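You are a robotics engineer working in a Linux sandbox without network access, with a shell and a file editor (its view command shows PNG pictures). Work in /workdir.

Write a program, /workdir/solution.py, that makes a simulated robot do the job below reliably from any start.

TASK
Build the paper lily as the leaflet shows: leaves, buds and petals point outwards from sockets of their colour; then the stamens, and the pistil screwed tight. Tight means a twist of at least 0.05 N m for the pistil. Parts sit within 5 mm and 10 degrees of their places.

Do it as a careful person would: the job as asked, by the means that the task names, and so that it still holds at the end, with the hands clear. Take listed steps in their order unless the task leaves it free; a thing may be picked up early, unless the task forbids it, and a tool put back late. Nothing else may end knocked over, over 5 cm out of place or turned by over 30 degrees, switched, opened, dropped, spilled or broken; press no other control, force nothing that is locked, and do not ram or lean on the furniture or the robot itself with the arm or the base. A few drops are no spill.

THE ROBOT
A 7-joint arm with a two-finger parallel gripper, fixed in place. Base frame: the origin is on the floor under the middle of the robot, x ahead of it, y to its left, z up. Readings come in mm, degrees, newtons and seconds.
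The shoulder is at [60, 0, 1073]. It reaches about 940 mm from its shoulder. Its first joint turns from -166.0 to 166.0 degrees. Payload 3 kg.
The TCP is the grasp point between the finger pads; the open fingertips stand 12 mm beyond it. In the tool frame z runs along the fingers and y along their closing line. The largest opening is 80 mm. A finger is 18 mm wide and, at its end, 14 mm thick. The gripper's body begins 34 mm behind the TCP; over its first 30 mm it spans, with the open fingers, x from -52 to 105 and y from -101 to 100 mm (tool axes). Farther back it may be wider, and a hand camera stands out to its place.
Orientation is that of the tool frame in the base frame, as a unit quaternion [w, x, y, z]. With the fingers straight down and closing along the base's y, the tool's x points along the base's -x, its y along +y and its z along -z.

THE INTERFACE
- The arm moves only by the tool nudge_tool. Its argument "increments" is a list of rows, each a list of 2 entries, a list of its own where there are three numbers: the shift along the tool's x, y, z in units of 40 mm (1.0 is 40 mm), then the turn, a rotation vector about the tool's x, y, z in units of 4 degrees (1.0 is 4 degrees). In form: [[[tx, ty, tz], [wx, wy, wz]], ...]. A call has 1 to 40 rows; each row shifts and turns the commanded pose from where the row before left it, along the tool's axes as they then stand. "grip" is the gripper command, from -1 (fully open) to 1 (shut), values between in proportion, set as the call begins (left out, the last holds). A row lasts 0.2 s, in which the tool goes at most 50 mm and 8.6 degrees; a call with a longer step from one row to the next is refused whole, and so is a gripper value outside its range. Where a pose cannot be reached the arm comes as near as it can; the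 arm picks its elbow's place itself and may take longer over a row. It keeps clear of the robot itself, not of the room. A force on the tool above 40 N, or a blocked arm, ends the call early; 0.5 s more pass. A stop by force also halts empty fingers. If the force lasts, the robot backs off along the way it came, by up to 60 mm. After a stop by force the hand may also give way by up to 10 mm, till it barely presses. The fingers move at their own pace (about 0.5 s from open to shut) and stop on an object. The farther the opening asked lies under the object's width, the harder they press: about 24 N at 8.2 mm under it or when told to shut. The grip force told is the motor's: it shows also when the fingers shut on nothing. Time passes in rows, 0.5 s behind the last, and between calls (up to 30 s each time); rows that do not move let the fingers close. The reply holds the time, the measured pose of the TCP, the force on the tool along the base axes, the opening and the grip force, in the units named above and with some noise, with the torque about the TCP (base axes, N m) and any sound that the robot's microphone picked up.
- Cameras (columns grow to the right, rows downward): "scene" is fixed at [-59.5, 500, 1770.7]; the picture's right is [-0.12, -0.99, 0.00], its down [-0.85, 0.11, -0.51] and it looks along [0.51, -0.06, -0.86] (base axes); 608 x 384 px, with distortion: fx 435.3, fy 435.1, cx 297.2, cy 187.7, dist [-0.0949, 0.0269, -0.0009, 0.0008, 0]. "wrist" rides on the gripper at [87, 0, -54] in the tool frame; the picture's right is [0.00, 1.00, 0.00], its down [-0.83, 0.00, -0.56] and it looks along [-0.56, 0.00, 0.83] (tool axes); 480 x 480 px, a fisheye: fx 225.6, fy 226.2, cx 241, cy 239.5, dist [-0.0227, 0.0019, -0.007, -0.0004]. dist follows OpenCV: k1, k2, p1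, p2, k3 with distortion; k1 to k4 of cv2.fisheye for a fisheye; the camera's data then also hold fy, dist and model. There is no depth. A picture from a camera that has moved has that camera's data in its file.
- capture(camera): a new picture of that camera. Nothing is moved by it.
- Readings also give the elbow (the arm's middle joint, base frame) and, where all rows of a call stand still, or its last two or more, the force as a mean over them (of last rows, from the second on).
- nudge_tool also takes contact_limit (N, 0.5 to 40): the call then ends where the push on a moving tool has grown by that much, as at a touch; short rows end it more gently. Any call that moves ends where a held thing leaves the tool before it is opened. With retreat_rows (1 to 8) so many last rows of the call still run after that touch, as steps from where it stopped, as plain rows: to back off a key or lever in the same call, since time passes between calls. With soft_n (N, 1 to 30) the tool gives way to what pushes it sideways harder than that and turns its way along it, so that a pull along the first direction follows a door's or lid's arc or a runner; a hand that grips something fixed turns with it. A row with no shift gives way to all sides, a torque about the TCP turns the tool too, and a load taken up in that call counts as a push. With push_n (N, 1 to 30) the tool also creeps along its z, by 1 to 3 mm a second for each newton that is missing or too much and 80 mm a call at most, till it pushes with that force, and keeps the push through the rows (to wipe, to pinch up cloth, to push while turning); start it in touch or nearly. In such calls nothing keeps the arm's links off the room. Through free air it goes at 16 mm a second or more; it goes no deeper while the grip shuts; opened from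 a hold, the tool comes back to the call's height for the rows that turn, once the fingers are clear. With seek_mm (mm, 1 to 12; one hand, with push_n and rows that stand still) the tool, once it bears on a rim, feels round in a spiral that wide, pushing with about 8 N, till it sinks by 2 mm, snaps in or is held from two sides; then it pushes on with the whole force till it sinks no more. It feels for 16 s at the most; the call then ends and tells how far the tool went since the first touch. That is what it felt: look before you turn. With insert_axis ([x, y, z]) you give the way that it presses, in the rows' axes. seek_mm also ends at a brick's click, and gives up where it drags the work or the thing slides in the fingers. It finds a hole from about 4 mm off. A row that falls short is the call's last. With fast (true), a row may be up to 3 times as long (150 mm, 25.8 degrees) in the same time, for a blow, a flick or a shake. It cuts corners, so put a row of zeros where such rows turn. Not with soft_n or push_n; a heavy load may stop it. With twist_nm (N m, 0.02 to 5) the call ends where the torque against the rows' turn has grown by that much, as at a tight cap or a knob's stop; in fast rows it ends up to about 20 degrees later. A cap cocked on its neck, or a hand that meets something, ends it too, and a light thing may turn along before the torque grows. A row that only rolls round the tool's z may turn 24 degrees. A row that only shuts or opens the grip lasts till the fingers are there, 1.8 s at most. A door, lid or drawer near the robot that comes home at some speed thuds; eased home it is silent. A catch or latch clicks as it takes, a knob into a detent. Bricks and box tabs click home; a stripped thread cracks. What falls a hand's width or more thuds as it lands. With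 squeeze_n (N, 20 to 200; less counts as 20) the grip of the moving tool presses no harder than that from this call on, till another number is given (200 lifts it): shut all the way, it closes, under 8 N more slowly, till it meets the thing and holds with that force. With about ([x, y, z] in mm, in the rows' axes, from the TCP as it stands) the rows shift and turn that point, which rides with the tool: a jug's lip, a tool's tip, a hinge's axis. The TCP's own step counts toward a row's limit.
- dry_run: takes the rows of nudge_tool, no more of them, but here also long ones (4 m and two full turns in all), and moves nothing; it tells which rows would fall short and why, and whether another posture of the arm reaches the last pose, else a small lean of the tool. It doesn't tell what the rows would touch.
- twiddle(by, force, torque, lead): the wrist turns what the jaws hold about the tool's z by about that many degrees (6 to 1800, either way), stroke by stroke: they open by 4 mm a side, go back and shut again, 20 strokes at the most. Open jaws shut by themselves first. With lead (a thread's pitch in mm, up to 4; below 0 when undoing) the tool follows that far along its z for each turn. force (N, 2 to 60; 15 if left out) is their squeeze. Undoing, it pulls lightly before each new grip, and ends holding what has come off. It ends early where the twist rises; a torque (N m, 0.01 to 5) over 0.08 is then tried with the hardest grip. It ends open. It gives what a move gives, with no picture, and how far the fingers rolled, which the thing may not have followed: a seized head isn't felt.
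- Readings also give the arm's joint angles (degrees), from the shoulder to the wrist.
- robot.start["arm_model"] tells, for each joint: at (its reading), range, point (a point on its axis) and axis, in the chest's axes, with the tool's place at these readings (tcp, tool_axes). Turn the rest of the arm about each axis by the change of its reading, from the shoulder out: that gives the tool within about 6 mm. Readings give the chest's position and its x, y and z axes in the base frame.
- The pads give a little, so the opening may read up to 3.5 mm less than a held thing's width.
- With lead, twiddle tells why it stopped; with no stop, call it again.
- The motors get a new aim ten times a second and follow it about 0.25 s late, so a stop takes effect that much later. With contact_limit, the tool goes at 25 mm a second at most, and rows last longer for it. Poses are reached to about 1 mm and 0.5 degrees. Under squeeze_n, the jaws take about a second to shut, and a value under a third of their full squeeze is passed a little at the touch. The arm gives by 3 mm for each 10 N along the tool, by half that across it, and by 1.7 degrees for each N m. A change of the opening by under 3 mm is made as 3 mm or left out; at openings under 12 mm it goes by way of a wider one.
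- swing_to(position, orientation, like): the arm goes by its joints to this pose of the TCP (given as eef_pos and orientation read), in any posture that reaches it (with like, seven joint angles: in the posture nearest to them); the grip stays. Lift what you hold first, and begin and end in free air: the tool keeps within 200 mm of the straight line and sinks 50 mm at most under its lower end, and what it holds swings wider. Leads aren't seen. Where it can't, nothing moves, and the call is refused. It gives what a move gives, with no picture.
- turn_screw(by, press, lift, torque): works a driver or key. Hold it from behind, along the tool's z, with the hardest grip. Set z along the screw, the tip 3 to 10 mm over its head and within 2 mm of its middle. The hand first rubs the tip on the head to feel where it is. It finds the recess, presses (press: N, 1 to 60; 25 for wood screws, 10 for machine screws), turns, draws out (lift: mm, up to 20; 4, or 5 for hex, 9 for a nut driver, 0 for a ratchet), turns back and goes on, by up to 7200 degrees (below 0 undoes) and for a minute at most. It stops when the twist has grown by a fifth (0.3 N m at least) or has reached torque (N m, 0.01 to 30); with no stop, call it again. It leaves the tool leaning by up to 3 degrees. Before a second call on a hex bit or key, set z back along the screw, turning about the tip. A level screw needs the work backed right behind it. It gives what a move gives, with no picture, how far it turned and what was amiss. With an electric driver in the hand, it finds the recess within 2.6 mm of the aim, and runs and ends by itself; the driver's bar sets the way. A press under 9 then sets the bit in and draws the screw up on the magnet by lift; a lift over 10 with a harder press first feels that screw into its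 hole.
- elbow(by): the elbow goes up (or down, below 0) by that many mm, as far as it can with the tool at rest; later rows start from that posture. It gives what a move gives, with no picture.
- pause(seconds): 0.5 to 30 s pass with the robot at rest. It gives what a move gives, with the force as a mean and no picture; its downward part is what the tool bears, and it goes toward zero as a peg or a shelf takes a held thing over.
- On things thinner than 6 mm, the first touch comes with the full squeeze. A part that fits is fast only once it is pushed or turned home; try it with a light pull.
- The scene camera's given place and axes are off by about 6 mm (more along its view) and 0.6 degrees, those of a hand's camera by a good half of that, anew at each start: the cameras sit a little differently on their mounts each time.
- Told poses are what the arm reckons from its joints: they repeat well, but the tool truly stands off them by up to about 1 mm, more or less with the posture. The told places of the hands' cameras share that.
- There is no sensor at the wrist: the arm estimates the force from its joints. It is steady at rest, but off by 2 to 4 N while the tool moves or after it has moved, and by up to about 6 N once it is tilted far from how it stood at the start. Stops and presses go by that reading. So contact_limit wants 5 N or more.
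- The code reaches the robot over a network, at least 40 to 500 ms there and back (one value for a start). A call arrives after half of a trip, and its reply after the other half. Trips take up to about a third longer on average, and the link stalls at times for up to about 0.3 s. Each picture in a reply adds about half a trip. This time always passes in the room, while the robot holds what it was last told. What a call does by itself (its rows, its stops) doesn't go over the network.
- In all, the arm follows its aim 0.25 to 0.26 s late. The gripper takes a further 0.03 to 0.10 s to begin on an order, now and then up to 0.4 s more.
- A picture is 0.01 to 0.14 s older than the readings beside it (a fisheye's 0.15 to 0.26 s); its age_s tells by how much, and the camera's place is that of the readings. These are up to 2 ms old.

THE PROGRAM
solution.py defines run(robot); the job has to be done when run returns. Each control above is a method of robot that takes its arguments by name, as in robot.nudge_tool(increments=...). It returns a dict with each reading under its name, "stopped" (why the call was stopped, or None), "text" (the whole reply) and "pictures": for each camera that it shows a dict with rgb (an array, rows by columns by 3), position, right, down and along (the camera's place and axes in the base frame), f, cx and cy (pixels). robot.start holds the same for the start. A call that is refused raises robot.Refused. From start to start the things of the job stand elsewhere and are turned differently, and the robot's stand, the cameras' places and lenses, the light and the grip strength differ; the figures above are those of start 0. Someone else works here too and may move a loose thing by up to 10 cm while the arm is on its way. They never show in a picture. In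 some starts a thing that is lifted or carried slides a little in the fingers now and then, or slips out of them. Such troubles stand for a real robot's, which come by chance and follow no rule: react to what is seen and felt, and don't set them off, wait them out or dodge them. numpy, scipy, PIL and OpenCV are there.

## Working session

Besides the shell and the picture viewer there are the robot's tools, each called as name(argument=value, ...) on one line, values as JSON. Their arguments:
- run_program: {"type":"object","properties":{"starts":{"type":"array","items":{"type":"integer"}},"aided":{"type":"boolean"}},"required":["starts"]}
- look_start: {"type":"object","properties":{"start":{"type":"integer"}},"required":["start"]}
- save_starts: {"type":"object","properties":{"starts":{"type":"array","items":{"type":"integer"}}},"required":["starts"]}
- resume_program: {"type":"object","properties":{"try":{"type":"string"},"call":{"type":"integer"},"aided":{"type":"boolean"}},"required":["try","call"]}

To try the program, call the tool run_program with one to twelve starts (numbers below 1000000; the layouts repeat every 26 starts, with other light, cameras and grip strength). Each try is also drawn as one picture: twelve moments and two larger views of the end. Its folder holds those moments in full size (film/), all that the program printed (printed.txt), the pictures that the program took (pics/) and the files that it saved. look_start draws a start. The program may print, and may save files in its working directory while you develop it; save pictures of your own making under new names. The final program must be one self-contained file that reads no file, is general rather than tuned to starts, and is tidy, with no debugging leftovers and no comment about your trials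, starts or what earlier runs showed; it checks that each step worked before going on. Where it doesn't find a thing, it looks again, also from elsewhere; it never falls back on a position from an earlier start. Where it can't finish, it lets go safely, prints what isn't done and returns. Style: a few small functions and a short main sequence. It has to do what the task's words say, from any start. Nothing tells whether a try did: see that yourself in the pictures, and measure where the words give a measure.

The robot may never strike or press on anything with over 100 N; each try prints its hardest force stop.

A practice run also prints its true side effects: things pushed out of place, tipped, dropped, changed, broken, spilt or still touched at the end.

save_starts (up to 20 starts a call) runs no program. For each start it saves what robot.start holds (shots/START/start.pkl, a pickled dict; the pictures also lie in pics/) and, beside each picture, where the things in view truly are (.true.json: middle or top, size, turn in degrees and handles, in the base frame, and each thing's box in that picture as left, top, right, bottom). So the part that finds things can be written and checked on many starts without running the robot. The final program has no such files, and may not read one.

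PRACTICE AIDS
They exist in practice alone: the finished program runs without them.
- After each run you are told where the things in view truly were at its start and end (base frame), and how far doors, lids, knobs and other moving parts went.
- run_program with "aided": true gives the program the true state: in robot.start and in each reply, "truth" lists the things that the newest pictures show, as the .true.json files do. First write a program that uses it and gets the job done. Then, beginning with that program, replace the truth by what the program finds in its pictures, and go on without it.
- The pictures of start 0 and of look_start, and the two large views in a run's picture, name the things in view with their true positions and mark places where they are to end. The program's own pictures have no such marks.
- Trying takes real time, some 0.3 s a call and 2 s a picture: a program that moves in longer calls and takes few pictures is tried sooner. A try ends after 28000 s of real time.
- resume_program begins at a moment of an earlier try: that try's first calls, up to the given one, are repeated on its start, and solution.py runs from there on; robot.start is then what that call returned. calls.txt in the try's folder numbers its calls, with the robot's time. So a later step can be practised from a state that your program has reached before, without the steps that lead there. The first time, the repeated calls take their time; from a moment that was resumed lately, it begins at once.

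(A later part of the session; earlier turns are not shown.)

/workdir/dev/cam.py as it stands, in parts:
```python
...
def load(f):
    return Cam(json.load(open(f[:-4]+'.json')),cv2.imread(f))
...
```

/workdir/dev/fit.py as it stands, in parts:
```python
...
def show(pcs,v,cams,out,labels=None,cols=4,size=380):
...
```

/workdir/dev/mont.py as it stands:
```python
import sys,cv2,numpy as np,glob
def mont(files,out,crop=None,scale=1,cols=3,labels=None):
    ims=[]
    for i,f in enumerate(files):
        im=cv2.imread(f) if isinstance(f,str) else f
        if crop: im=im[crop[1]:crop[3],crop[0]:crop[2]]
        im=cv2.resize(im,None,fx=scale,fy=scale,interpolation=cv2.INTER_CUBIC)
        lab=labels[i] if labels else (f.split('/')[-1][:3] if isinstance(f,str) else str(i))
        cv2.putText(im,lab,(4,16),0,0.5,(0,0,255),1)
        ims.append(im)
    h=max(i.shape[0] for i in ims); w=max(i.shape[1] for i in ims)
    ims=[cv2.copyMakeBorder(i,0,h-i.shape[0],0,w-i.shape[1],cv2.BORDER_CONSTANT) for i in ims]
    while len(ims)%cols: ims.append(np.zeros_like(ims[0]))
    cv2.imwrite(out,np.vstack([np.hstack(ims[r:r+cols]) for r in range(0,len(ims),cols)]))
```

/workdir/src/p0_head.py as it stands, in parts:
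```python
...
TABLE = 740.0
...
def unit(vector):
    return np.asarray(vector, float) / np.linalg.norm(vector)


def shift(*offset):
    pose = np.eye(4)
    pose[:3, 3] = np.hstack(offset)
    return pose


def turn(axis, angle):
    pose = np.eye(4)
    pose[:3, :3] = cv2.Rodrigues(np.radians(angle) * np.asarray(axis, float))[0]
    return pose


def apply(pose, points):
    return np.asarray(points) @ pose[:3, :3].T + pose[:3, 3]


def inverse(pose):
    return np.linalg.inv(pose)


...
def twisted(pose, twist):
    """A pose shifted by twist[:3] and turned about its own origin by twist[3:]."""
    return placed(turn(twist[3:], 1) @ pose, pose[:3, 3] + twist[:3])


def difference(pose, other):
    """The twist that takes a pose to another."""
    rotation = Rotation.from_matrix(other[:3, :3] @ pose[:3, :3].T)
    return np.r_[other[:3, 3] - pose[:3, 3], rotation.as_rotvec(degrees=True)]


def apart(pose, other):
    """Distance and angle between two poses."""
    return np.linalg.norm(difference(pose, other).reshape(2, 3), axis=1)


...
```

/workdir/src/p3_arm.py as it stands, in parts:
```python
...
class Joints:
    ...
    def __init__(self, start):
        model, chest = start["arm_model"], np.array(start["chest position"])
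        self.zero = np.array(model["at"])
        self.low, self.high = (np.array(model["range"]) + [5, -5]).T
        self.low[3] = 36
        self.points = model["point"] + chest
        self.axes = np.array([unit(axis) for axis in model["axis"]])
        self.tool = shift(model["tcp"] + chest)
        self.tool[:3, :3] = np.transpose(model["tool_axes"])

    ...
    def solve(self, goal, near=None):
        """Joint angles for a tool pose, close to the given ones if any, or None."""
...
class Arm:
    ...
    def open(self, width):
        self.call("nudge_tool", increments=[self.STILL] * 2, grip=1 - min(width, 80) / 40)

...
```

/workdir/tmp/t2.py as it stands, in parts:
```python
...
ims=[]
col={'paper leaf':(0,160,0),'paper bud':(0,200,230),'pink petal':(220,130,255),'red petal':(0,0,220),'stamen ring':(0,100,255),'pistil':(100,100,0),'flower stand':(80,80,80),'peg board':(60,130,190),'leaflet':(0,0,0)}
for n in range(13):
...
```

View /workdir/tmp/a.png

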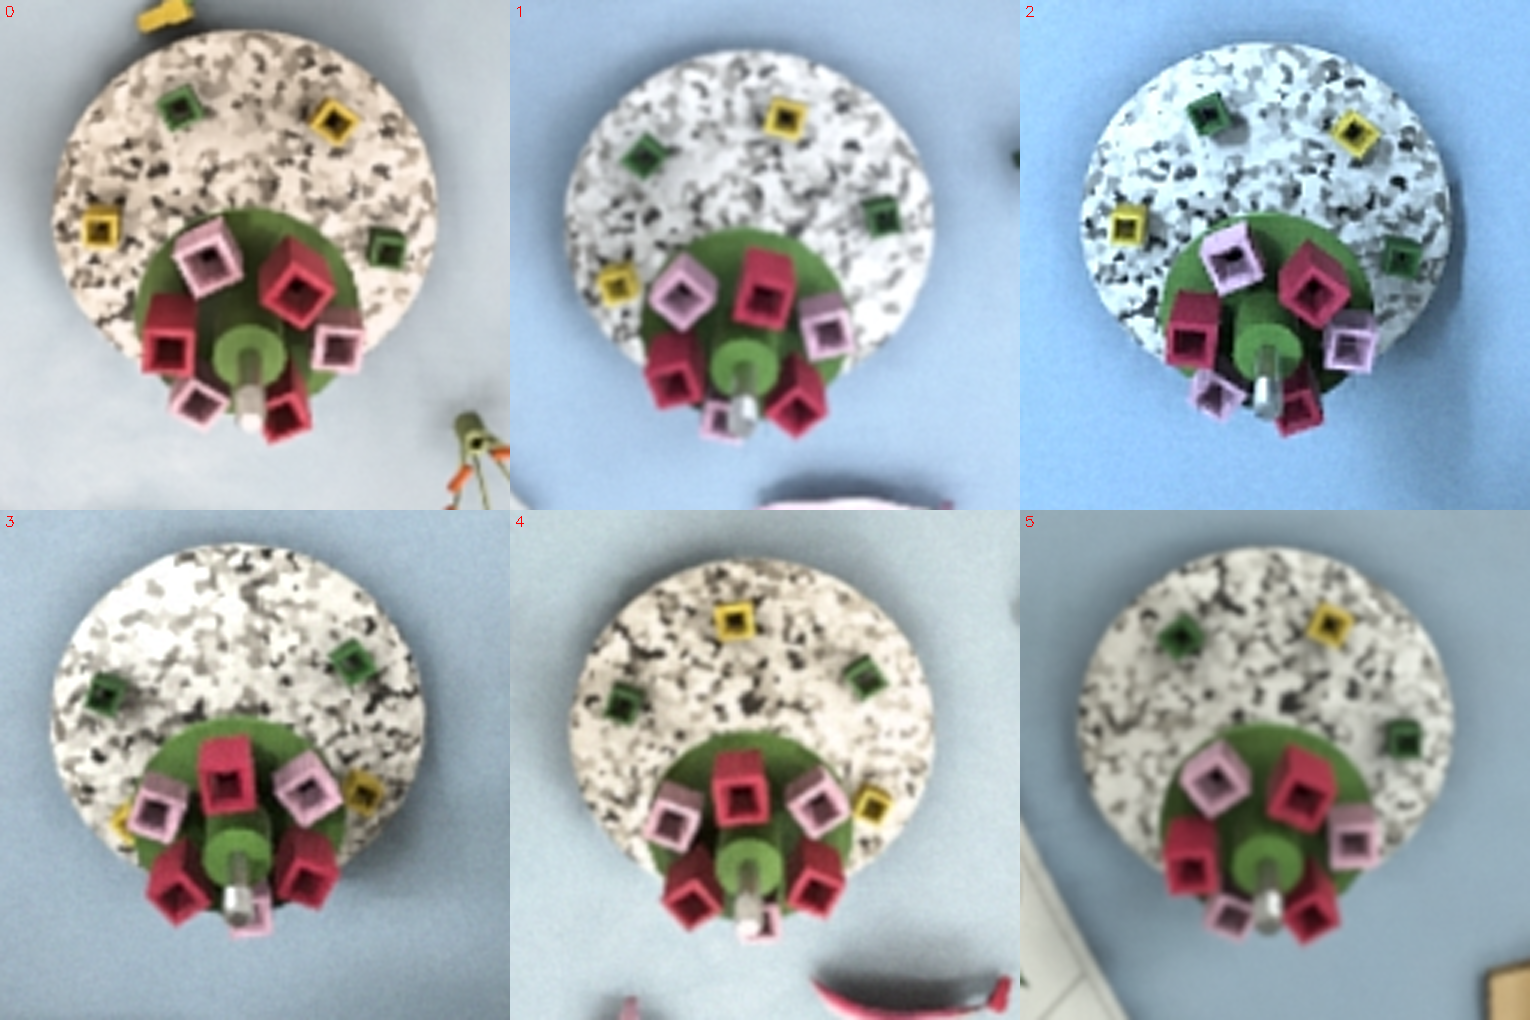

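```bash
cd /workdir && cat > tmp/t.py <<'E'
import pickle,numpy as np,cv2
from mont import mont
ims=[]
for grp in ((0,1,2,3,4,5),(6,7,8,9,10),(11,),(12,)):
    N=900; H=np.zeros((N,N)); C=np.zeros((N,N,3))
    for n in grp:
        d=pickle.load(open(f'data/s{n}.pkl','rb'))
        w=np.median(d['start']['pictures']['wrist']['rgb'][420:460,200:280].reshape(-1,3),0)
        for v in d['views']:
            im=v['pic']['rgb'].astype(np.float32)[40:380,80:400]*(w[1]/w); im=cv2.GaussianBlur(im,(0,0),.8); L=np.log(im+12)
            g=cv2.morphologyEx(np.stack([L[...,2]-L[...,1],L[...,0]-L[...,1]],-1).astype(np.float32),cv2.MORPH_GRADIENT,np.ones((3,3))).max(-1)<.25
            u=(L[...,2]-L[...,1])[g]; vv=(L[...,0]-L[...,1])[g]
            x=np.clip(((u+1.1)*500).astype(int),0,N-1); y=np.clip(((1.2-vv)*500).astype(int),0,N-1)
            np.add.at(H,(y,x),1); np.add.at(C,(y,x),im[g])
    H=cv2.GaussianBlur(H,(0,0),2.5); C=cv2.GaussianBlur(C,(0,0),2.5); a=np.clip(np.log(H/len(grp)*40+1)/2.5,0,1)[...,None]
    o=np.ascontiguousarray((C/(H[...,None]+1e-9)*a)[...,::-1].clip(0,255).astype(np.uint8))
    for t in np.arange(-1,1.21,.2):
        x=int((t+1.1)*500); y=int((1.2-t)*500); cv2.line(o,(x,0),(x,N),(60,60,60)); cv2.line(o,(0,y),(N,y),(60,60,60)); cv2.putText(o,f'{t:.1f}',(x,N-5),0,.5,(255,255,255)); cv2.putText(o,f'{t:.1f}',(0,y),0,.5,(255,255,255))
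    ims.append(o[:,:750])
mont([ims[0],ims[3]],'tmp/a.png',cols=2)
E
./py tmp/t.py
```

```text
(no output)
```

View /workdir/tmp/a.png

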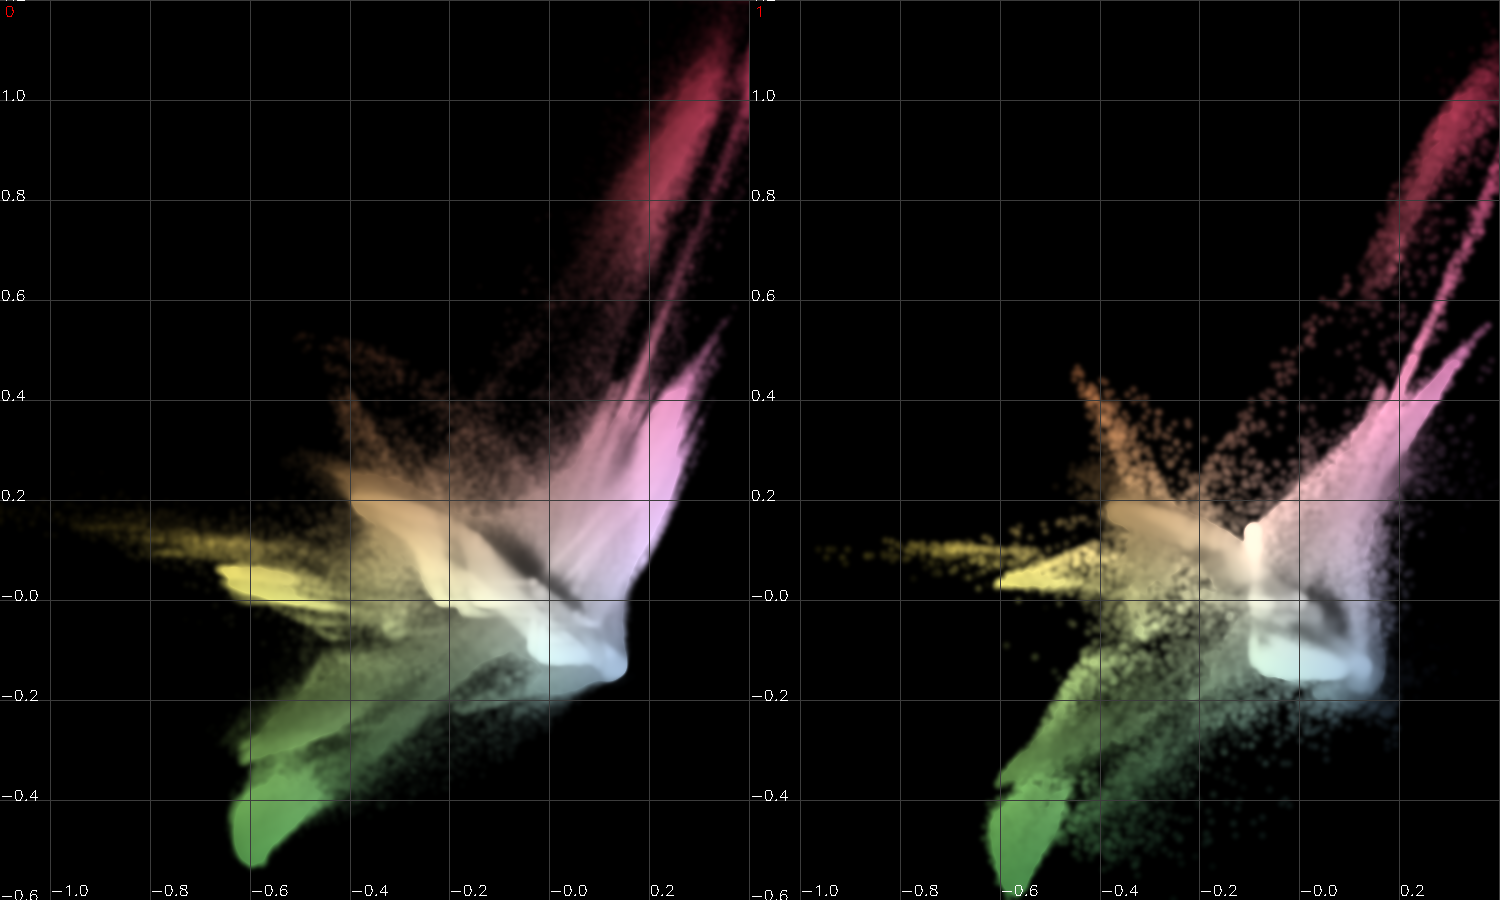

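```bash
cd /workdir && cat > src/p1_shapes.py <<'E'


# ---------------------------------------------------------------- shapes

def box(low, high):
    return np.array(list(product(*zip(low, high))), float)


def pillar(width, bottom, top):
    return box((-width / 2, -width / 2, bottom), (width / 2, width / 2, top))


def prism(outline, left, right):
    """A body with the given outline in x and z."""
    return np.array([(x, y, z) for x, z in outline for y in (left, right)], float)


def spindle(start, end, radii, stations=(0, 1), sides=12):
    """A round body with the given radii at fractions of its length."""
    along = np.subtract(end, start)
    across = unit(np.cross(along, (0.1, 1, 0.01)))
    ring = np.array([turn(unit(along), 360 * side / sides)[:3, :3] @ across for side in range(sides)])
    return np.vstack([start + station * along + size * ring for station, size in np.broadcast(stations, radii)])


def drum(size, bottom, top, sides=16):
    return spindle(bottom * Z, top * Z, size, sides=sides)


def blade(root, length, slope, belly, widths, lifts):
    """The facets of a bent sheet that grows along x, with its rims lifted."""
    stations = [0, 6, 14, 25, 37, 50, 62, 74, 84, 93, 100]
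    angles = np.radians(np.polyval(slope, (np.arange(101) + 0.5) / 100))
    ahead = np.outer(np.cos(angles), X) + np.outer(np.sin(angles), Z)
    spine = root + (np.cumsum(ahead, 0) - ahead)[stations] * length / 100
    sideways = np.outer([*widths, 0.3], Y)
    upwards = np.cross(ahead[stations], Y) * np.c_[[*lifts, 0]]
    section = ((-1, 1), (-0.5, belly), (0, 0), (0.5, belly), (1, 1))
    grid = np.stack([spine + side * sideways + lift * upwards for side, lift in section], 1)
    return [grid[i:i + 2, j:j + 2].reshape(4, 3) for i in range(10) for j in range(4)]


class Shape:
    """A thing as groups of convex pieces with their colour, listed from the bottom up."""

    def __init__(self, name, *groups, grain=1.5):
        self.name, self.grain = name, grain
        self.colours = np.array([colour for colour, pieces in groups for _ in pieces])
        self.groups = np.array([index + 1 for index, (_, pieces) in enumerate(groups) for _ in pieces])
        self.pieces = [piece for _, pieces in groups for piece in pieces]
        self.corners = np.vstack(self.pieces)

    @cached_property
    def facets(self):
        """Triangles, their normals scaled by the area that they can show, and their colours."""
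        triangles, shares, colours = [], [], []
        for piece, colour in zip(self.pieces, self.colours):
            faces = [[0, 1, 2], [1, 2, 3]] if len(piece) == 4 else ConvexHull(piece).simplices
            triangles += list(piece[faces])
            shares += [0.5 if len(piece) == 4 else 0.25] * len(faces)
            colours += [colour] * len(faces)
        a, b, c = np.swapaxes(triangles, 0, 1)
        return np.array(triangles), np.cross(b - a, c - a) * np.c_[shares], np.array(colours)

    @cached_property
    def probes(self):
        """A few points spread evenly over the surface, with their share of its normals and their colours."""
        triangles, normals, colours = self.facets
        areas = np.linalg.norm(normals, axis=1)
        picks = np.searchsorted(np.cumsum(areas), np.linspace(0.002, 0.998, 200) * areas.sum())
        points = np.einsum("nk,nkd->nd", np.random.default_rng(0).dirichlet([1, 1, 1], 200), triangles[picks])
        return points, normals[picks] / areas[picks, None] * areas.sum() / 200, colours[picks]

    @cached_property
    def skin(self):
        """Points all over the surface, for checking clearances."""
        points = []
        for a, b, c in self.facets[0]:
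            steps = int(np.linalg.norm([b - a, c - a, c - b], axis=1).max() / self.grain) + 1
            i, j = np.triu_indices(steps + 1)
            points.append(a + np.outer(i / steps, b - a) + np.outer(1 - j / steps, c - a))
        points = np.vstack(points)
        return points[np.unique(np.round(points / self.grain), axis=0, return_index=True)[1]]

    @cached_property
    def middle(self):
        return self.probes[0].mean(0)


# Parts have their origin in the collar above the peg, x towards their tip and z up along the peg.
PEG = [pillar(5.9, -13.9, -3.1), pillar(8.6, -3.1, 3.1)]
LEAF = Shape("leaf", ("green", PEG + blade(
    (4.5, 0, 0.6), 106.9, (-46.7, 26.4, 11.6), 0.4, (4.3, 7.6, 10.4, 13.3, 15.0, 15.4, 14.0, 11.3, 7.9, 3.7),
    (3.0, 4.8, 6.7, 7.3, 8.7, 9.6, 9.3, 5.8, 4.4, 2.6))))
PINK = Shape("pink petal", ("pink", PEG + blade(
    (2.3, 0, 0.7), 97.0, (-10.2, -28.6, 29.8), 0.3, (2.4, 8.3, 13.1, 17.7, 21.6, 22.9, 20.8, 17.1, 12.4, 6.5),
    (0.7, 1.5, 2.5, 3.1, 3.2, 5.2, 5.0, 3.3, 2.5, 1.3))))
RED = Shape("red petal", ("red", PEG + blade(
    (3.0, 0, 0.8), 96.3, (-60.6, 4.0, 34.5), 0.2, (4.0, 8.9, 14.1, 19.4, 24.3, 27.1, 25.1, 20.4, 15.1, 7.7),
    (1.1, 2.2, 3.8, 5.1, 5.6, 7.5, 8.3, 5.8, 4.0, 2.3))))
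BUD = Shape(
    "bud", ("lime", [spindle((0.4, 0, 2), (8.2, 0, 9.5), 2.2), spindle((8.2, 0, 9.5), (31.2, 0, 16.5), 2.2)]),
    ("yellow", PEG + [spindle((31.2, 0, 16.5), (82.8, 0, 33), (1.2, 3.5, 6.5, 7.7, 8.9, 8.5, 7.9, 5.8, 4.0, 0.8),
                              (0, 0.06, 0.15, 0.28, 0.42, 0.56, 0.7, 0.82, 0.92, 1))]))
SIXTHS = [turn(Z, angle) for angle in range(0, 360, 60)]
STAMENS = Shape(
    "stamen ring",
    ("lime", [drum(7, 0, 12.7)] + [apply(pose, spindle((4.8, 0, 12), (21, 0, 49), 1, sides=6)) for pose in SIXTHS]),
    ("orange", [apply(pose, spindle((21, -5.9, 49.7), (21, 5.9, 49.7), 2.1, sides=6)) for pose in SIXTHS]))
PISTIL = Shape("pistil", ("lime", [
    spindle(0 * Z, 18.9 * Z, (5.1, 5.1, 3), (0, 0.73, 1)), drum(3, 18.9, 50.2),
    spindle(50.2 * Z, 68.1 * Z, (3, 7.9, 7.9, 5.5), (0, 0.28, 0.88, 1))]))

# Where the parts end, in the frame of the stand, in the leaflet's order.
SEATS = {shape: [turn(Z, angle) @ shift(offset, 0, height) for angle in angles] for shape, offset, height, angles in (
    (LEAF, 48, 36.6, (90, 210, 330)), (BUD, 48, 36.6, (30, 150)), (PINK, 21, 109.6, (90, 210, 330)),
    (RED, 18, 116.1, (30, 150, 270)), (STAMENS, 0, 113, (0,)), (PISTIL, 0, 128, (0,)))}


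def sockets(shape, depth):
    return [apply(seat, pillar(11.3, -3.1 - depth, -3.1)) for seat in SEATS[shape]]


def holes(*shapes):
    return [apply(seat, pillar(6.8, -3.2, -3.1)) for shape in shapes for seat in SEATS[shape]]


STAND = Shape(
    "stand", ("stone", [drum(68, 0, 22, 48)]), ("green", sockets(LEAF, 11.5)), ("yellow", sockets(BUD, 11.5)),
    ("dark", holes(LEAF, BUD)), ("green", [drum(5.6, 22, 88), drum(28, 88, 94, 32), drum(7.5, 94, 113)]),
    ("pink", sockets(PINK, 12.5)), ("dark", holes(PINK)), ("crimson", sockets(RED, 19)), ("dark", holes(RED)),
    ("stone", [drum(2.7, 113, 138)]))
BOARD = Shape("board", ("wood", [box((-115, -105, 0), (115, 105, 10))]), grain=4)
LEAFLET = Shape("leaflet", ("stone", [prism([(-96, 0), (96, 0), (0, 268)], -210, 210)]), grain=9)


@dataclass(eq=False)
class Thing:
    shape: Shape
    pose: np.ndarray
    fitted: bool = False

    @property
    def middle(self):
        return apply(self.pose, self.shape.middle)

    @property
    def skin(self):
        return apply(self.pose, self.shape.skin)


def both_fingers(opening, *pieces):
    return [(piece + opening / 2 * Y) * (1, side, 1) for piece in pieces for side in (1, -1)]


def pads(opening):
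    """The black pads as the camera sees them, in the tool frame."""
    outline = np.array([(-9.3, -5.2), (9.3, -5.2), (9.3, 8.26), (5.4, 12.16), (-5.4, 12.16), (-9.3, 8.26)])
    pad = np.vstack([prism(outline, 0.84, 9), prism(outline * 0.946 + (0, 0.19), 0, 0)])
    return Shape("pads", ("dark", both_fingers(opening, pad)))


def fingers(opening):
    knuckle = [(x, y, z) for x in (-10, 10) for y, z in ((4, -6), (14.5, -6), (8, -35), (27, -35), (26, -22))]
    return both_fingers(opening, box((-9, 0, -6), (9, 14, 12.2)), np.array(knuckle, float))


# The rest of the hand: body, connector, camera, the camera's bracket, flange and wrist.
PALM = [prism([(-21, -34.7), (21, -34.7), (28, -60), (-28, -60), (28, -100), (-28, -100)], -102, 102),
        box((-52, -17, -82), (-25, 17, -45)), prism([(100, -53), (116, -72), (93, -87), (77, -68)], -15, 15),
        prism([(25, -92), (80, -67), (88, -82), (25, -110)], -6, 6), drum(40, -115, -100, 8), drum(52, -270, -115, 8)]
E
cat > src/p2_vision.py <<'E'


# ---------------------------------------------------------------- pictures

# Typical values of log(blue / green) and log(red / green) under white light.
HUES = {"table": [(0.11, -0.13), (0.0, -0.13)], "white": [(0, 0), (-0.08, 0.04)],
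        "wood": [(-0.2, 0.05), (-0.22, 0.16), (-0.38, 0.2)], "yellow": [(-0.5, 0.03), (-0.7, 0.1)],
        "green": [(-0.55, -0.4), (-0.3, -0.3)], "lime": [(-0.38, -0.13), (-0.22, -0.12)],
        "pink": [(0.11, 0.11), (0.18, 0.35), (0, 0.25)], "red": [(0.22, 0.7), (0, 0.6)],
        "orange": [(-0.42, 0.45), (-0.25, 0.35)]}
# How far each hue speaks for a colour.
COLOURS = {"table": {"table": 1}, "wood": {"wood": 1}, "stone": {"white": 1}, "orange": {"orange": 1, "wood": 0.4},
           "green": {"green": 1, "lime": 0.8}, "lime": {"lime": 1, "green": 0.9, "yellow": 0.4},
           "yellow": {"yellow": 1, "lime": 0.4}, "pink": {"pink": 1, "white": 0.5},
           "red": {"red": 1, "pink": 0.6, "white": 0.35}, "crimson": {"red": 1}, "blush": {"pink": 1, "red": -2}}


@lru_cache
def palette(colour):
    """How much each chroma looks like a colour, as a table."""
    chromas = np.moveaxis(np.mgrid[-64:64, -64:64], 0, -1) / 50
    nearness = {name: sum(np.exp(-((chromas - hue) ** 2).sum(-1) / 0.007) for hue in hues)
                for name, hues in HUES.items()}
    likeness = sum(share * nearness[name] for name, share in COLOURS[colour].items()) / sum(nearness.values())
    return likeness.astype(np.float32)


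def lookup(layer, pixels):
    flat = np.float32(pixels).reshape(-1, pixels.shape[-2], 2)
    return cv2.remap(layer, flat, None, cv2.INTER_LINEAR).reshape(pixels.shape[:-1] + layer.shape[2:])


class Camera:
    """The fisheye on the wrist."""

    def __init__(self, picture, tool):
        self.focus, self.centre = np.array([[picture["f"], picture["fy"]], [picture["cx"], picture["cy"]]])
        self.lens = [*picture["dist"][::-1], 1]
        told = shift(picture["position"])
        told[:3, :3] = Rotation.from_matrix(np.c_[picture["right"], picture["down"], picture["along"]]).as_matrix()
        self.mount = self.told = inverse(tool) @ told
        white = np.median(picture["rgb"][420:460, 200:280], axis=(0, 1))  # the gripper's body
        self.gain = np.float32(white[1] / white)
        offsets = (np.indices(picture["rgb"].shape[1::-1]).T - self.centre) / self.focus
        angles = np.linalg.norm(offsets, axis=-1, keepdims=True)
        rays = np.dstack([offsets * np.sinc(angles / np.pi), np.cos(angles)]) @ self.told[:3, :3].T
        self.open = (angles[..., 0] < 1.0) & (rays[..., 2] > -0.38 * rays[..., 0])

    def pixels(self, points):
        """Where points in the camera's frame show."""
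        across = np.hypot(points[..., 0], points[..., 1]) + 1e-9
        angle = np.minimum(np.arctan2(across, points[..., 2]), 1.5)
        return points[..., :2] * (angle * np.polyval(self.lens, angle ** 2) / across)[..., None] * self.focus + self.centre

    def outline(self, shape, pose):
        """Points on the borders between a shape's colours: their places on it, normals and colours."""
        pixels = self.pixels(apply(pose, shape.corners))
        fine = (pixels - pixels.min(0) + 4) * 3
        drawing = np.zeros(np.int32(fine.max(0)[::-1] + 13), np.uint8)
        sides, first = [], 0
        for index, piece in enumerate(shape.pieces):
            hull = first + cv2.convexHull(np.float32(fine[first:first + len(piece)]), returnPoints=False)[:, 0]
            cv2.fillConvexPoly(drawing, np.int32(fine[hull] * 16), int(shape.groups[index]), 8, 4)
            sides.append(np.c_[hull, np.roll(hull, -1), np.full(len(hull), index)])
            first += len(piece)
        starts, ends, owners = np.vstack(sides).T
        runs = fine[ends] - fine[starts]
        lengths = np.linalg.norm(runs, axis=1) + 1e-9
        marks = np.arange(1, lengths.sum(), 5)
        side = np.searchsorted(np.cumsum(lengths), marks)
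        share = (1 - (np.cumsum(lengths)[side] - marks) / lengths[side])[:, None]
        normals = runs[side, ::-1] * (1, -1) / lengths[side, None]
        probes = np.int32(fine[starts[side]] + runs[side] * share + np.multiply.outer([-3, -1, 2, 6], normals) + 0.5)
        inside = drawing[probes[..., 1], probes[..., 0]] == shape.groups[owners[side]]
        keep = inside[0] & inside[1] & ~inside[2] & ~inside[3]
        points = shape.corners[starts[side]] * (1 - share) + shape.corners[ends[side]] * share
        return points[keep], normals[keep], shape.colours[owners[side]][keep]


class View:
    """A picture with the pose of the tool that took it."""

    def __init__(self, camera, rgb, tool, opening):
        self.camera, self.tool, self.opening = camera, tool, opening
        image = rgb * camera.gain
        self.image = np.where(rgb > 250, np.maximum(image, image[..., 1:2]), image)
        logs = np.log(cv2.GaussianBlur(self.image, (0, 0), 0.7) + 12)
        self.chroma = np.uint8(np.clip((logs[..., [2, 0]] - logs[..., 1:2]) * 50 + 64.5, 0, 127))
        self.layers = {"dark": np.clip((160 - self.image.mean(-1)) / 120, 0, 1)}
        self.visible = np.float32(camera.open)
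        self.hide(fingers(opening), tool)

    def pose(self, mount=None):
        return self.tool @ (self.camera.mount if mount is None else mount)

    def pixels(self, points):
        return self.camera.pixels(apply(inverse(self.pose()), points))

    def hide(self, pieces, pose):
        """Marks what these pieces cover as not seen."""
        for piece in pieces:
            hull = cv2.convexHull(np.int32(self.pixels(apply(pose, piece)) + 0.5))
            cv2.fillConvexPoly(self.visible, hull, 0)
            cv2.polylines(self.visible, [hull], True, 0, 3)

    def layer(self, colour):
        if colour not in self.layers:
            self.layers[colour] = palette(colour)[self.chroma[..., 0], self.chroma[..., 1]]
        return self.layers[colour]

    def edges(self, shape, pose, reach):
        """For points on a shape's outline, the edge within reach: points, normals, edge pixels and weights."""
        points, normals, colours = self.camera.outline(shape, pose)
        pixels = self.camera.pixels(apply(pose, points))
        seen = self.camera.open if shape.name == "pads" else self.visible
        keep = lookup(np.float32(seen), np.r_[pixels, [[0, 0]]])[:-1] > 0.99
        points, normals, colours, pixels = points[keep], normals[keep], colours[keep], pixels[keep]
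        if not len(points):
            return points, normals, pixels, np.zeros(0)
        steps = np.arange(-reach - 2.5, reach + 2.6, 0.5)
        lines = pixels[:, None] + normals[:, None] * steps[:, None]
        image, likeness = lookup(self.image, lines), np.zeros(lines.shape[:2])
        for colour in set(colours):
            likeness[colours == colour] = lookup(self.layer(colour), lines[colours == colour])
        slope = np.linalg.norm(image[:, 6:-4] - image[:, 4:-6], axis=2)
        drop = np.clip((likeness[:, :-10] + likeness[:, 2:-8] - likeness[:, 8:-2] - likeness[:, 10:]) / 1.2, 0.02, 1)
        merit = slope * drop * np.exp(-0.5 * (steps[5:-5] / reach) ** 2)
        rows, best = np.arange(len(points)), merit.argmax(1)
        for _ in range(2):
            best = np.clip(best, 1, slope.shape[1] - 2)
            before, top, after = (slope[rows, best + step] for step in (-1, 0, 1))
            offset = steps[5:-5][best] + np.clip((before - after) / np.minimum(before - 2 * top + after, -1e-6) / 4, -1, 1)
            best = best + np.argmax([before, top, after], 0) - 1
        return points, normals, pixels + normals * offset[:, None], np.clip(merit.max(1) / 10, 0, 1)


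# ---------------------------------------------------------------- fitting shapes to pictures

def align(scene, doubt, reaches):
    """Finds the unknowns with which the outlines lie on the edges, and the share of outline that does.

    scene(unknowns) lists (view, shape, pose in the camera); doubt tells how far each unknown may be from 0.
    """
    unknowns = np.zeros(len(doubt))
    for reach in reaches:
        found = [view.edges(shape, pose, reach) for view, shape, pose in scene(unknowns)]
        sure = np.concatenate([weights for *_, weights in found])
        share = np.concatenate([np.full(len(weights), 25 / max(len(weights), 25)) for *_, weights in found])

        def misses(values):
            return np.concatenate([((view.camera.pixels(apply(pose, points)) - targets) * normals).sum(1)
                                   for (view, _, pose), (points, normals, targets, _) in zip(scene(values), found)])

        miss = misses(unknowns)
        slopes = np.transpose([misses(unknowns + step) - miss for step in np.diag(doubt) / 1000]) * 1000
        change, noise = np.zeros(len(doubt)), 0.25 * reach
        for _ in range(4):
            weighted = slopes.T * sure * share / (noise ** 2 + (miss + slopes @ change) ** 2)
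            change = -np.linalg.solve(weighted @ slopes + np.eye(len(doubt)), weighted @ miss + unknowns / doubt)
        unknowns = unknowns + change * doubt
    return unknowns, (sure / (1 + misses(unknowns) ** 4)).sum() / max(len(sure), 30)


def refine(shape, pose, views, doubt=(6, 10), reaches=(6, 4, 3, 2, 1.5)):
    """The pose near a given one that fits the views best, and how well it does."""
    def scene(twist):
        return [(view, shape, inverse(view.pose()) @ twisted(pose, twist)) for view in views]
    twist, quality = align(scene, np.repeat(doubt, 6 // len(doubt)), reaches)
    return twisted(pose, twist), quality


def calibrate(camera, views, stand=None):
    """Finds how the camera really sits, from the pads and, if given, from the stand."""
    mount = camera.mount

    def scene(unknowns):
        moved = twisted(mount, unknowns[:6])
        seen = [(view, pads(view.opening), inverse(moved)) for view in views[:3]]
        return seen + [(view, STAND, inverse(view.pose(moved)) @ twisted(stand.pose, unknowns[6:]))
                       for view in views if stand]
    reaches = (5, 3, 2, 1.5, 1.5) if stand else (16, 12, 8, 5, 3, 2, 1.5)
    unknowns, _ = align(scene, np.r_[4, 4, 4, 0.4, 0.4, 0.4, 4, 4, 1, 0.2, 0.2, 5], reaches)
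    camera.mount = twisted(mount, unknowns[:6])
    if stand:
        stand.pose = twisted(stand.pose, unknowns[6:])


def agreement(shape, poses, views):
    """For many poses, the area of a shape that shows in its own colours, less the area that does not."""
    points, normals, colours = shape.probes
    total = 0
    for view in views:
        local = inverse(view.pose()) @ poses
        spots = points @ local[:, :3, :3].transpose(0, 2, 1) + local[:, None, :3, 3]
        pixels = view.camera.pixels(spots)
        facing = abs(np.einsum("pnd,pd->pn", normals @ local[:, :3, :3].transpose(0, 2, 1), spots[:, 0]))
        area = facing / np.linalg.norm(spots[:, :1], axis=2) * lookup(view.visible, pixels)
        for colour in set(colours):
            own = colours == colour
            total += (area[:, own] * (2 * lookup(view.layer(colour), pixels[:, own]) - 0.8)).sum(1)
    return total / len(views)


def search(shape, spot, views, rounds=9):
    """The best pose of a part that lies about a spot, in any attitude, and how well it fits."""
    random = np.random.default_rng(0)
    attitudes = [(yaw, pitch, roll) for yaw in range(0, 360, 15) for roll in range(0, 360, 30) for pitch in (-15, 15)]
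    poses = np.tile(np.eye(4), (len(attitudes), 1, 1))
    poses[:, :3, :3] = Rotation.from_euler("ZYX", attitudes, degrees=True).as_matrix()
    poses[:, :3, 3] = spot
    to_middle = shift(-shape.middle)
    poses = poses[np.argsort(-agreement(shape, poses @ to_middle, views))[:40]]
    for size in np.geomspace(1, 0.2, rounds):
        trials = np.repeat(poses, 12, 0)
        noise = random.normal(size=(len(trials), 6)) * size * (np.arange(len(trials)) % 12 > 0)[:, None]
        trials[:, :3, :3] = Rotation.from_rotvec(noise[:, 3:] * 0.17).as_matrix() @ trials[:, :3, :3]
        trials[:, :3, 3] += noise[:, :3] * 4
        scores = agreement(shape, trials @ to_middle, views).reshape(-1, 12)
        poses = trials.reshape(-1, 12, 4, 4)[np.arange(len(scores)), scores.argmax(1)]
    distinct = []
    for pose in poses[np.argsort(-scores.max(1))] @ to_middle:
        if len(distinct) < 5 and all(apart(pose, other)[1] > 25 for other in distinct):
            distinct.append(pose)
    fits = [refine(shape, pose, views, reaches=(4, 3, 2, 1.5)) for pose in distinct]
    areas = agreement(shape, np.array([pose for pose, _ in fits]), views)
    return fits[np.argmax(np.maximum(areas, 1) * [quality for _, quality in fits])]
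E
cat > dev/lib.py <<'E'
import sys,pickle,time,glob,os
src=''.join(open(f).read() for f in sorted(glob.glob('/workdir/src/p*.py')))
open('/workdir/tmp/sol_all.py','w').write(src)
exec(compile(src,'/workdir/tmp/sol_all.py','exec'))
from mont import mont
np.set_printoptions(linewidth=200,precision=2,suppress=True)
def eul(p): return np.r_[p[:3,3],Rotation.from_matrix(p[:3,:3]).as_euler('ZYX',degrees=True)].round(1)
def ypr(pos,*a):
    p=shift(pos); p[:3,:3]=Rotation.from_euler('ZYX',a,degrees=True).as_matrix(); return p
def tool_of(r):
    p=shift(r['eef_pos']); p[:3,:3]=Rotation.from_quat(np.roll(r['orientation'],-1)).as_matrix(); return p
def loadn(n,cal=True):
    d=pickle.load(open(f'/workdir/data/s{n}.pkl','rb')); cam=Camera(d['start']['pictures']['wrist'],tool_of(d['start']))
    mk=lambda:[View(cam,v['pic']['rgb'],v['tool'],v['opening']) for v in d['views']]
    if cal: calibrate(cam,mk()[1:4])
    truth={}
    for v in d['views']:
        for t in v['truth']: truth[(t['name'],tuple(np.round(np.array(t['centre'])[:2])))]=t
    return cam,mk(),list(truth.values())
def draw(view,items,size=300,pad=14,box=None):
    px=[view.camera.pixels(apply(inverse(view.pose())@p,view.camera.outline(s,inverse(view.pose())@p)[0])) for s,p in items]
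    x=np.vstack(px); b=px[0] if box is None else np.array(box); b=np.clip(b,0,480); m=(b.min(0)+b.max(0))/2; K=size/((b.max(0)-b.min(0)).max()+pad)
    im=view.image*(.6+.4*view.visible[...,None])
    im=cv2.warpAffine(np.uint8(im.clip(0,255))[...,::-1].copy(),np.array([[K,0,size/2-K*m[0]],[0,K,size/2-K*m[1]]]),(size,size),flags=cv2.INTER_CUBIC)
    for u in (x-m)*K+size/2: cv2.circle(im,(int(round(u[0])),int(round(u[1]))),1 if K>3 else 0,(255,0,0),-1)
    return im
E
cat > tmp/t.py <<'E'
from lib import *
ims=[]
for n in range(13):
    t0=time.time(); cam,V,T=loadn(n); a=difference(cam.told,cam.mount)
    s=[t for t in T if 'stand' in t['name']][0]; st=Thing(STAND,ypr([*s['centre'][:2],740],s['yaw'],0,0)); p0=st.pose
    calibrate(cam,V[10:],st); print(n,a,difference(cam.told,cam.mount),difference(p0,st.pose),round(time.time()-t0,1),np.array([refine(STAND,st.pose,[v])[1] for v in V[10:]]))
    if n in (0,5,12): ims+=[draw(V[11],[(STAND,st.pose)],500),draw(V[3],[(pads(80),V[3].tool)],500,box=[[60,200],[420,470]])]
mont(ims[::2]+ims[1::2],'tmp/a.png',cols=3)
E
./py tmp/t.py
```

```text
0 [-3.44 -1.    4.16 -0.07  0.22  0.13] [-3.34 -1.7   4.35 -0.33  0.09 -0.13] [ 0.85 -0.54 -0.85 -0.    0.01 -0.07] 0.5 [0.71 0.75 0.72 0.73]
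1 [ 1.25  1.08  3.75  0.29  0.01 -0.09] [ 1.33  0.78  3.79  0.18 -0.01 -0.21] [ 0.19  0.48 -0.01  0.03  0.01  0.16] 0.5 [0.67 0.67 0.72 0.69]
2 [-5.19  3.29  8.93 -0.17  0.16 -0.07] [-4.99  2.81  9.16 -0.34 -0.02 -0.28] [ 0.6  -0.47 -0.57  0.02 -0.01 -0.08] 0.4 [0.69 0.7  0.72 0.72]
3 [ 2.1   1.15 -7.22  0.09  0.09 -0.26] [ 1.94  0.71 -7.61 -0.07  0.31 -0.42] [-0.31 -0.44 -0.82  0.02 -0.03 -0.33] 0.4 [0.73 0.73 0.72 0.7 ]
4 [ 0.61  0.18 -0.9   0.09  0.    0.05] [ 0.7   0.39 -0.71  0.11 -0.1   0.12] [ 0.5  -0.65 -0.42 -0.   -0.02  0.18] 0.4 [0.7  0.7  0.71 0.7 ]
5 [ 2.64  1.97 -3.89  0.13  0.08 -0.12] [ 2.85  1.85 -3.81  0.09 -0.03 -0.15] [-0.23  0.23 -0.9   0.   -0.01  0.36] 0.4 [0.73 0.71 0.7  0.73]
6 [ 2.16 -0.71 -0.04 -0.14  0.06  0.09] [ 2.3  -1.1   0.07 -0.26 -0.02 -0.04] [ 0.25  0.29 -0.79 -0.   -0.07  0.11] 0.4 [0.71 0.7  0.74 0.72]
7 [-2.3  -1.42 -3.43  0.01  0.13 -0.01] [-2.32 -2.34 -3.43 -0.28  0.13 -0.34] [-0.19  0.26 -0.93  0.03  0.01 -0.17] 0.4 [0.71 0.72 0.76 0.74]
8 [ 1.58 -3.4  -0.91 -0.06 -0.04  0.08] [ 1.64 -4.01 -0.77 -0.27 -0.11 -0.15] [ 0.73 -0.92 -0.89  0.02 -0.02 -0.02] 0.4 [0.72 0.71 0.67 0.7 ]
9 [-1.13 -0.95 -1.58  0.07 -0.07 -0.04] [-1.28 -1.27 -1.82 -0.07  0.1  -0.14] [-0.35 -0.43 -0.81 -0.01  0.02  0.35] 0.4 [0.69 0.7  0.68 0.7 ]
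10 [-1.57  1.26  6.88 -0.07  0.24 -0.1 ] [-1.44  0.8   7.13 -0.23  0.08 -0.28] [ 0.07  0.03 -0.66  0.04 -0.01  0.34] 0.4 [0.71 0.73 0.73 0.74]
11 [-1.17  0.92 -2.02 -0.31  0.01  0.36] [-1.01  0.8  -1.81 -0.38 -0.12  0.35] [-1.15 -0.35 -1.11 -0.03  0.   -0.3 ] 0.4 [0.7  0.73 0.74 0.73]
12 [-3.39  0.17 -5.95  0.12  0.1  -0.09] [-3.83 -0.16 -6.7   0.02  0.55 -0.17] [-0.06  0.82  0.02 -0.02 -0.06  0.54] 0.4 [0.74 0.73 0.74 0.74]
```

View /workdir/tmp/a.png

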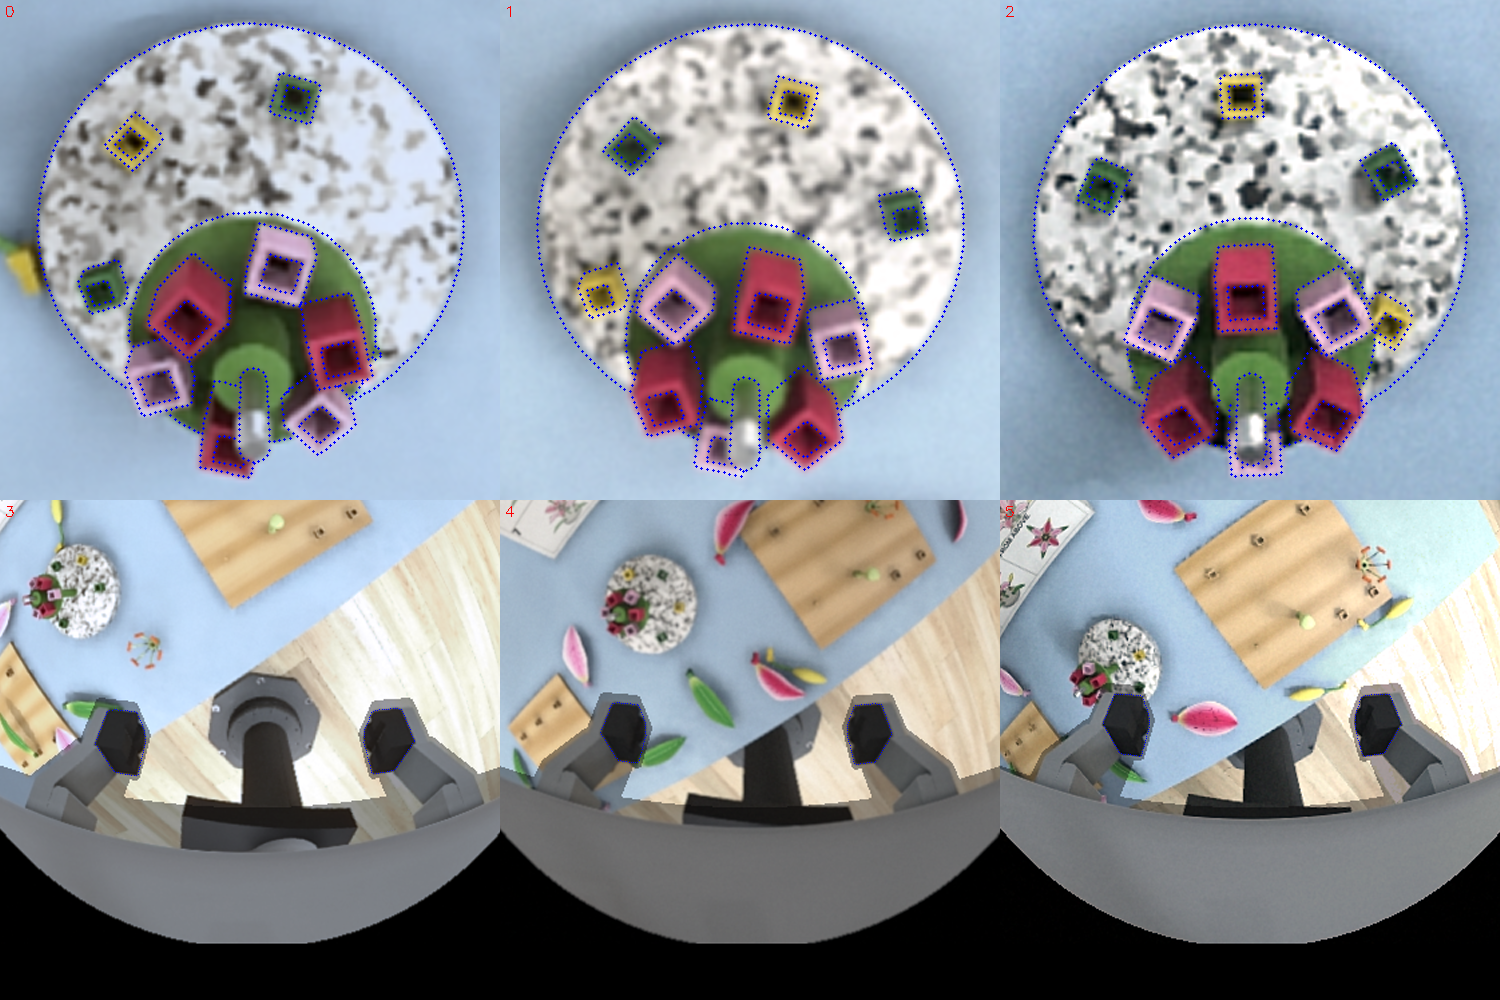

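```bash
cd /workdir && cat >> src/p2_vision.py <<'E'


# ---------------------------------------------------------------- the table from above

CELL = 4
FLOOR_PLAN = np.moveaxis(np.mgrid[-200:1150:CELL, -450:1100:CELL, 0:1][..., 0], 0, -1).astype(float)


def plan_view(views, height, *colours):
    """Maps of how much the views agree on each colour at a height above the table."""
    totals, weights = 0, 1e-12
    for view in views:
        points = apply(inverse(view.pose()), FLOOR_PLAN + (TABLE + height) * Z)
        pixels = view.camera.pixels(points)
        weight = lookup(view.visible, pixels) / (points ** 2).sum(-1) ** 1.5
        totals, weights = totals + weight * [lookup(view.layer(colour), pixels) for colour in colours], weights + weight
    return totals / weights


def footprint(points, margin):
    """The cells under the hull of some points, widened by a margin."""
    cells = np.zeros(FLOOR_PLAN.shape[:2], np.uint8)
    cv2.fillConvexPoly(cells, cv2.convexHull(np.int32((points - FLOOR_PLAN[0, 0])[:, 1::-1] / CELL + 0.5)), 1)
    if margin < 0:
        return ndimage.distance_transform_edt(cells) * CELL > -margin
    return ndimage.distance_transform_edt(1 - cells) * CELL <= margin


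def peak(values):
    return np.unravel_index(values.argmax(), values.shape)


def scan(shape, contrast, yaws):
    """The flat pose in which a shape's rim has most contrast inside and least outside."""
    best, centre = [], np.array([70, 70])
    for yaw in yaws:
        corners = apply(turn(Z, yaw), shape.corners) + FLOOR_PLAN[tuple(centre)]
        inner, body, outer = (1.0 * footprint(corners, margin)[:141, :141] for margin in (-16, 0, 16))
        scores = cv2.filter2D(contrast, -1, 2 * body - inner - outer, borderType=cv2.BORDER_CONSTANT)
        best.append((scores.max(), yaw, peak(scores)))
    _, yaw, cell = max(best)
    return shift(FLOOR_PLAN[cell] + TABLE * Z) @ turn(Z, yaw)


def nearest(views, spot, count=4):
    """The views that show a spot best."""
    def remoteness(view):
        hidden = 1 - lookup(view.visible, view.pixels(spot + box((-25, -25, 0), (25, 25, 0)))).mean()
        return np.linalg.norm(view.pose()[:3, 3] - spot) + 500 * hidden
    return sorted(views, key=remoteness)[:count]


def find_furniture(views):
    """The table top as a map, the leaflet, the boards and the stand."""
    table, white, wood = plan_view(views, 0, "table", "stone", "wood")
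    labels, _ = ndimage.label(ndimage.binary_opening(table > 0.6, iterations=3))
    top = footprint(FLOOR_PLAN[labels == np.bincount(labels[labels > 0]).argmax()], 0)
    things = [Thing(LEAFLET, scan(LEAFLET, (white - table) * top, range(0, 180, 3)))]
    table, wood = plan_view(views, 10, "table", "wood")
    for _ in range(2):
        pose = scan(BOARD, (wood - table) * top, range(0, 180, 3))
        things.append(Thing(BOARD, refine(BOARD, pose, nearest(views, pose[:3, 3]), (4, 4, 0.1, 0.01, 0.01, 2))[0]))
        wood[footprint(things[-1].skin, 0)] = 0
    table, wood = plan_view(views, 22, "table", "wood")
    pose = scan(STAND, (1 - 2 * table - wood) * (top & ~footprint(things[0].skin, 0)), [0])
    close = nearest(views, pose[:3, 3])
    fits = [refine(STAND, pose @ turn(Z, yaw), close, (4, 4, 1, 0.1, 0.1, 15)) for yaw in range(0, 360, 30)]
    return top, things, Thing(STAND, max(fits, key=lambda fit: fit[1])[0])
E
cat > tmp/t.py <<'E'
from lib import *
ims=[]
for n in range(13):
    t0=time.time(); cam,V,T=loadn(n); V=V[:10]
    top,th,st=find_furniture(V)
    s=[t for t in T if 'stand' in t['name']][0]
    print(n,round(time.time()-t0,1),difference(ypr([*s['centre'][:2],740],s['yaw'],0,0),st.pose)[[0,1,2,5]],[eul(t.pose)[[0,1,3]].round().tolist() for t in th],[(t['centre'][:2],t['yaw']) for t in T if t['name'] in('leaflet','peg board')])
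    if n in(0,5,9,11,12,2):
        m=np.max([plan_view(V,h,'crimson','blush','green','yellow','lime','orange') for h in (10,25,50)],0); tb=plan_view(V,0,'table')[0]
        col=np.array([[0,0,255],[255,100,255],[0,120,0],[0,255,255],[0,135,0],[0,100,255]])
        im=np.einsum('kij,kc->ijc',m.clip(0,1),col)+tb[...,None]*[70,30,0]
        for t in th+[st]: f=footprint(t.skin,0); im[f&~ndimage.binary_erosion(f)]=200
        im[top&~ndimage.binary_erosion(top)]=255
        ims.append(np.uint8(im.clip(0,255))[::-1,::-1].copy())
mont(ims,'tmp/a.png',cols=3,scale=1.6)
E
./py tmp/t.py
```

```text
0 4.2 [ 0.93  1.33 -0.37  0.1 ] [[772.0, 610.0, 45.0], [282.0, 568.0, 135.0], [708.0, 159.0, 131.0]] [([283.0, 566.0], -45.0), ([707.0, 158.0], -48.0), ([770.0, 608.0], -44.0)]
1 4.2 [-0.33  1.12  0.61 -0.19] [[564.0, 646.0, 42.0], [98.0, 601.0, 138.0], [506.0, 194.0, 135.0]] [([98.0, 599.0], -42.0), ([564.0, 643.0], -49.0), ([505.0, 194.0], -46.0)]
2 4.1 [ 1.54  0.59 -0.1  -0.6 ] [[748.0, 494.0, 48.0], [247.0, 462.0, 135.0], [674.0, 36.0, 135.0]] [([247.0, 460.0], -45.0), ([746.0, 489.0], -43.0), ([672.0, 35.0], -45.0)]
3 4.0 [-1.01 -0.12  0.1  -0.62] [[876.0, 466.0, 42.0], [735.0, 8.0, 140.0], [296.0, 499.0, 138.0]] [([298.0, 500.0], -42.0), ([736.0, 7.0], -40.0), ([875.0, 466.0], -47.0)]
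4 3.9 [ 1.79 -0.29  0.12 -0.23] [[816.0, 550.0, 45.0], [320.0, 461.0, 135.0], [744.0, 34.0, 135.0]] [([318.0, 460.0], -45.0), ([742.0, 35.0], -45.0), ([812.0, 549.0], -46.0)]
5 3.9 [ 0.5   1.56 -0.39  0.31] [[816.0, 426.0, 54.0], [246.0, 461.0, 135.0], [673.0, 36.0, 135.0]] [([247.0, 460.0], -45.0), ([672.0, 35.0], -45.0), ([816.0, 422.0], -37.0)]
6 4.1 [ 0.35  1.52 -0.6   0.02] [[780.0, 494.0, 48.0], [246.0, 462.0, 135.0], [636.0, 9.0, 134.0]] [([247.0, 460.0], -45.0), ([777.0, 489.0], -43.0), ([634.0, 8.0], -46.0)]
7 4.0 [-0.05  1.06 -0.02 -0.19] [[880.0, 498.0, 36.0], [317.0, 531.0, 135.0], [743.0, 108.0, 135.0]] [([318.0, 530.0], -45.0), ([742.0, 106.0], -45.0), ([879.0, 494.0], -53.0)]
8 4.0 [ 0.08  1.09 -0.73  0.27] [[624.0, 618.0, 51.0], [601.0, 107.0, 135.0], [136.0, 560.0, 140.0]] [([137.0, 559.0], -39.0), ([622.0, 617.0], -38.0), ([601.0, 106.0], -45.0)]
9 4.0 [-0.57  0.04 -0.19  0.18] [[752.0, 638.0, 48.0], [741.0, 107.0, 135.0], [317.0, 530.0, 135.0]] [([318.0, 530.0], -45.0), ([742.0, 106.0], -45.0), ([752.0, 637.0], -42.0)]
10 4.0 [ 1.09  1.36 -0.38  0.27] [[648.0, 686.0, 51.0], [211.0, 569.0, 135.0], [638.0, 126.0, 137.0]] [([212.0, 566.0], -45.0), ([636.0, 124.0], -43.0), ([647.0, 681.0], -38.0)]
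11 3.7 [-0.17  0.51 -0.62 -0.16] [[636.0, 670.0, 42.0], [672.0, 107.0, 135.0], [246.0, 532.0, 135.0]] [([247.0, 530.0], -45.0), ([633.0, 668.0], -49.0), ([672.0, 106.0], -45.0)]
12 3.9 [-1.51  0.12  1.23  1.12] [[572.0, 618.0, 48.0], [599.0, 107.0, 135.0], [174.0, 529.0, 135.0]] [([177.0, 530.0], -45.0), ([572.0, 614.0], -42.0), ([601.0, 106.0], -45.0)]
```

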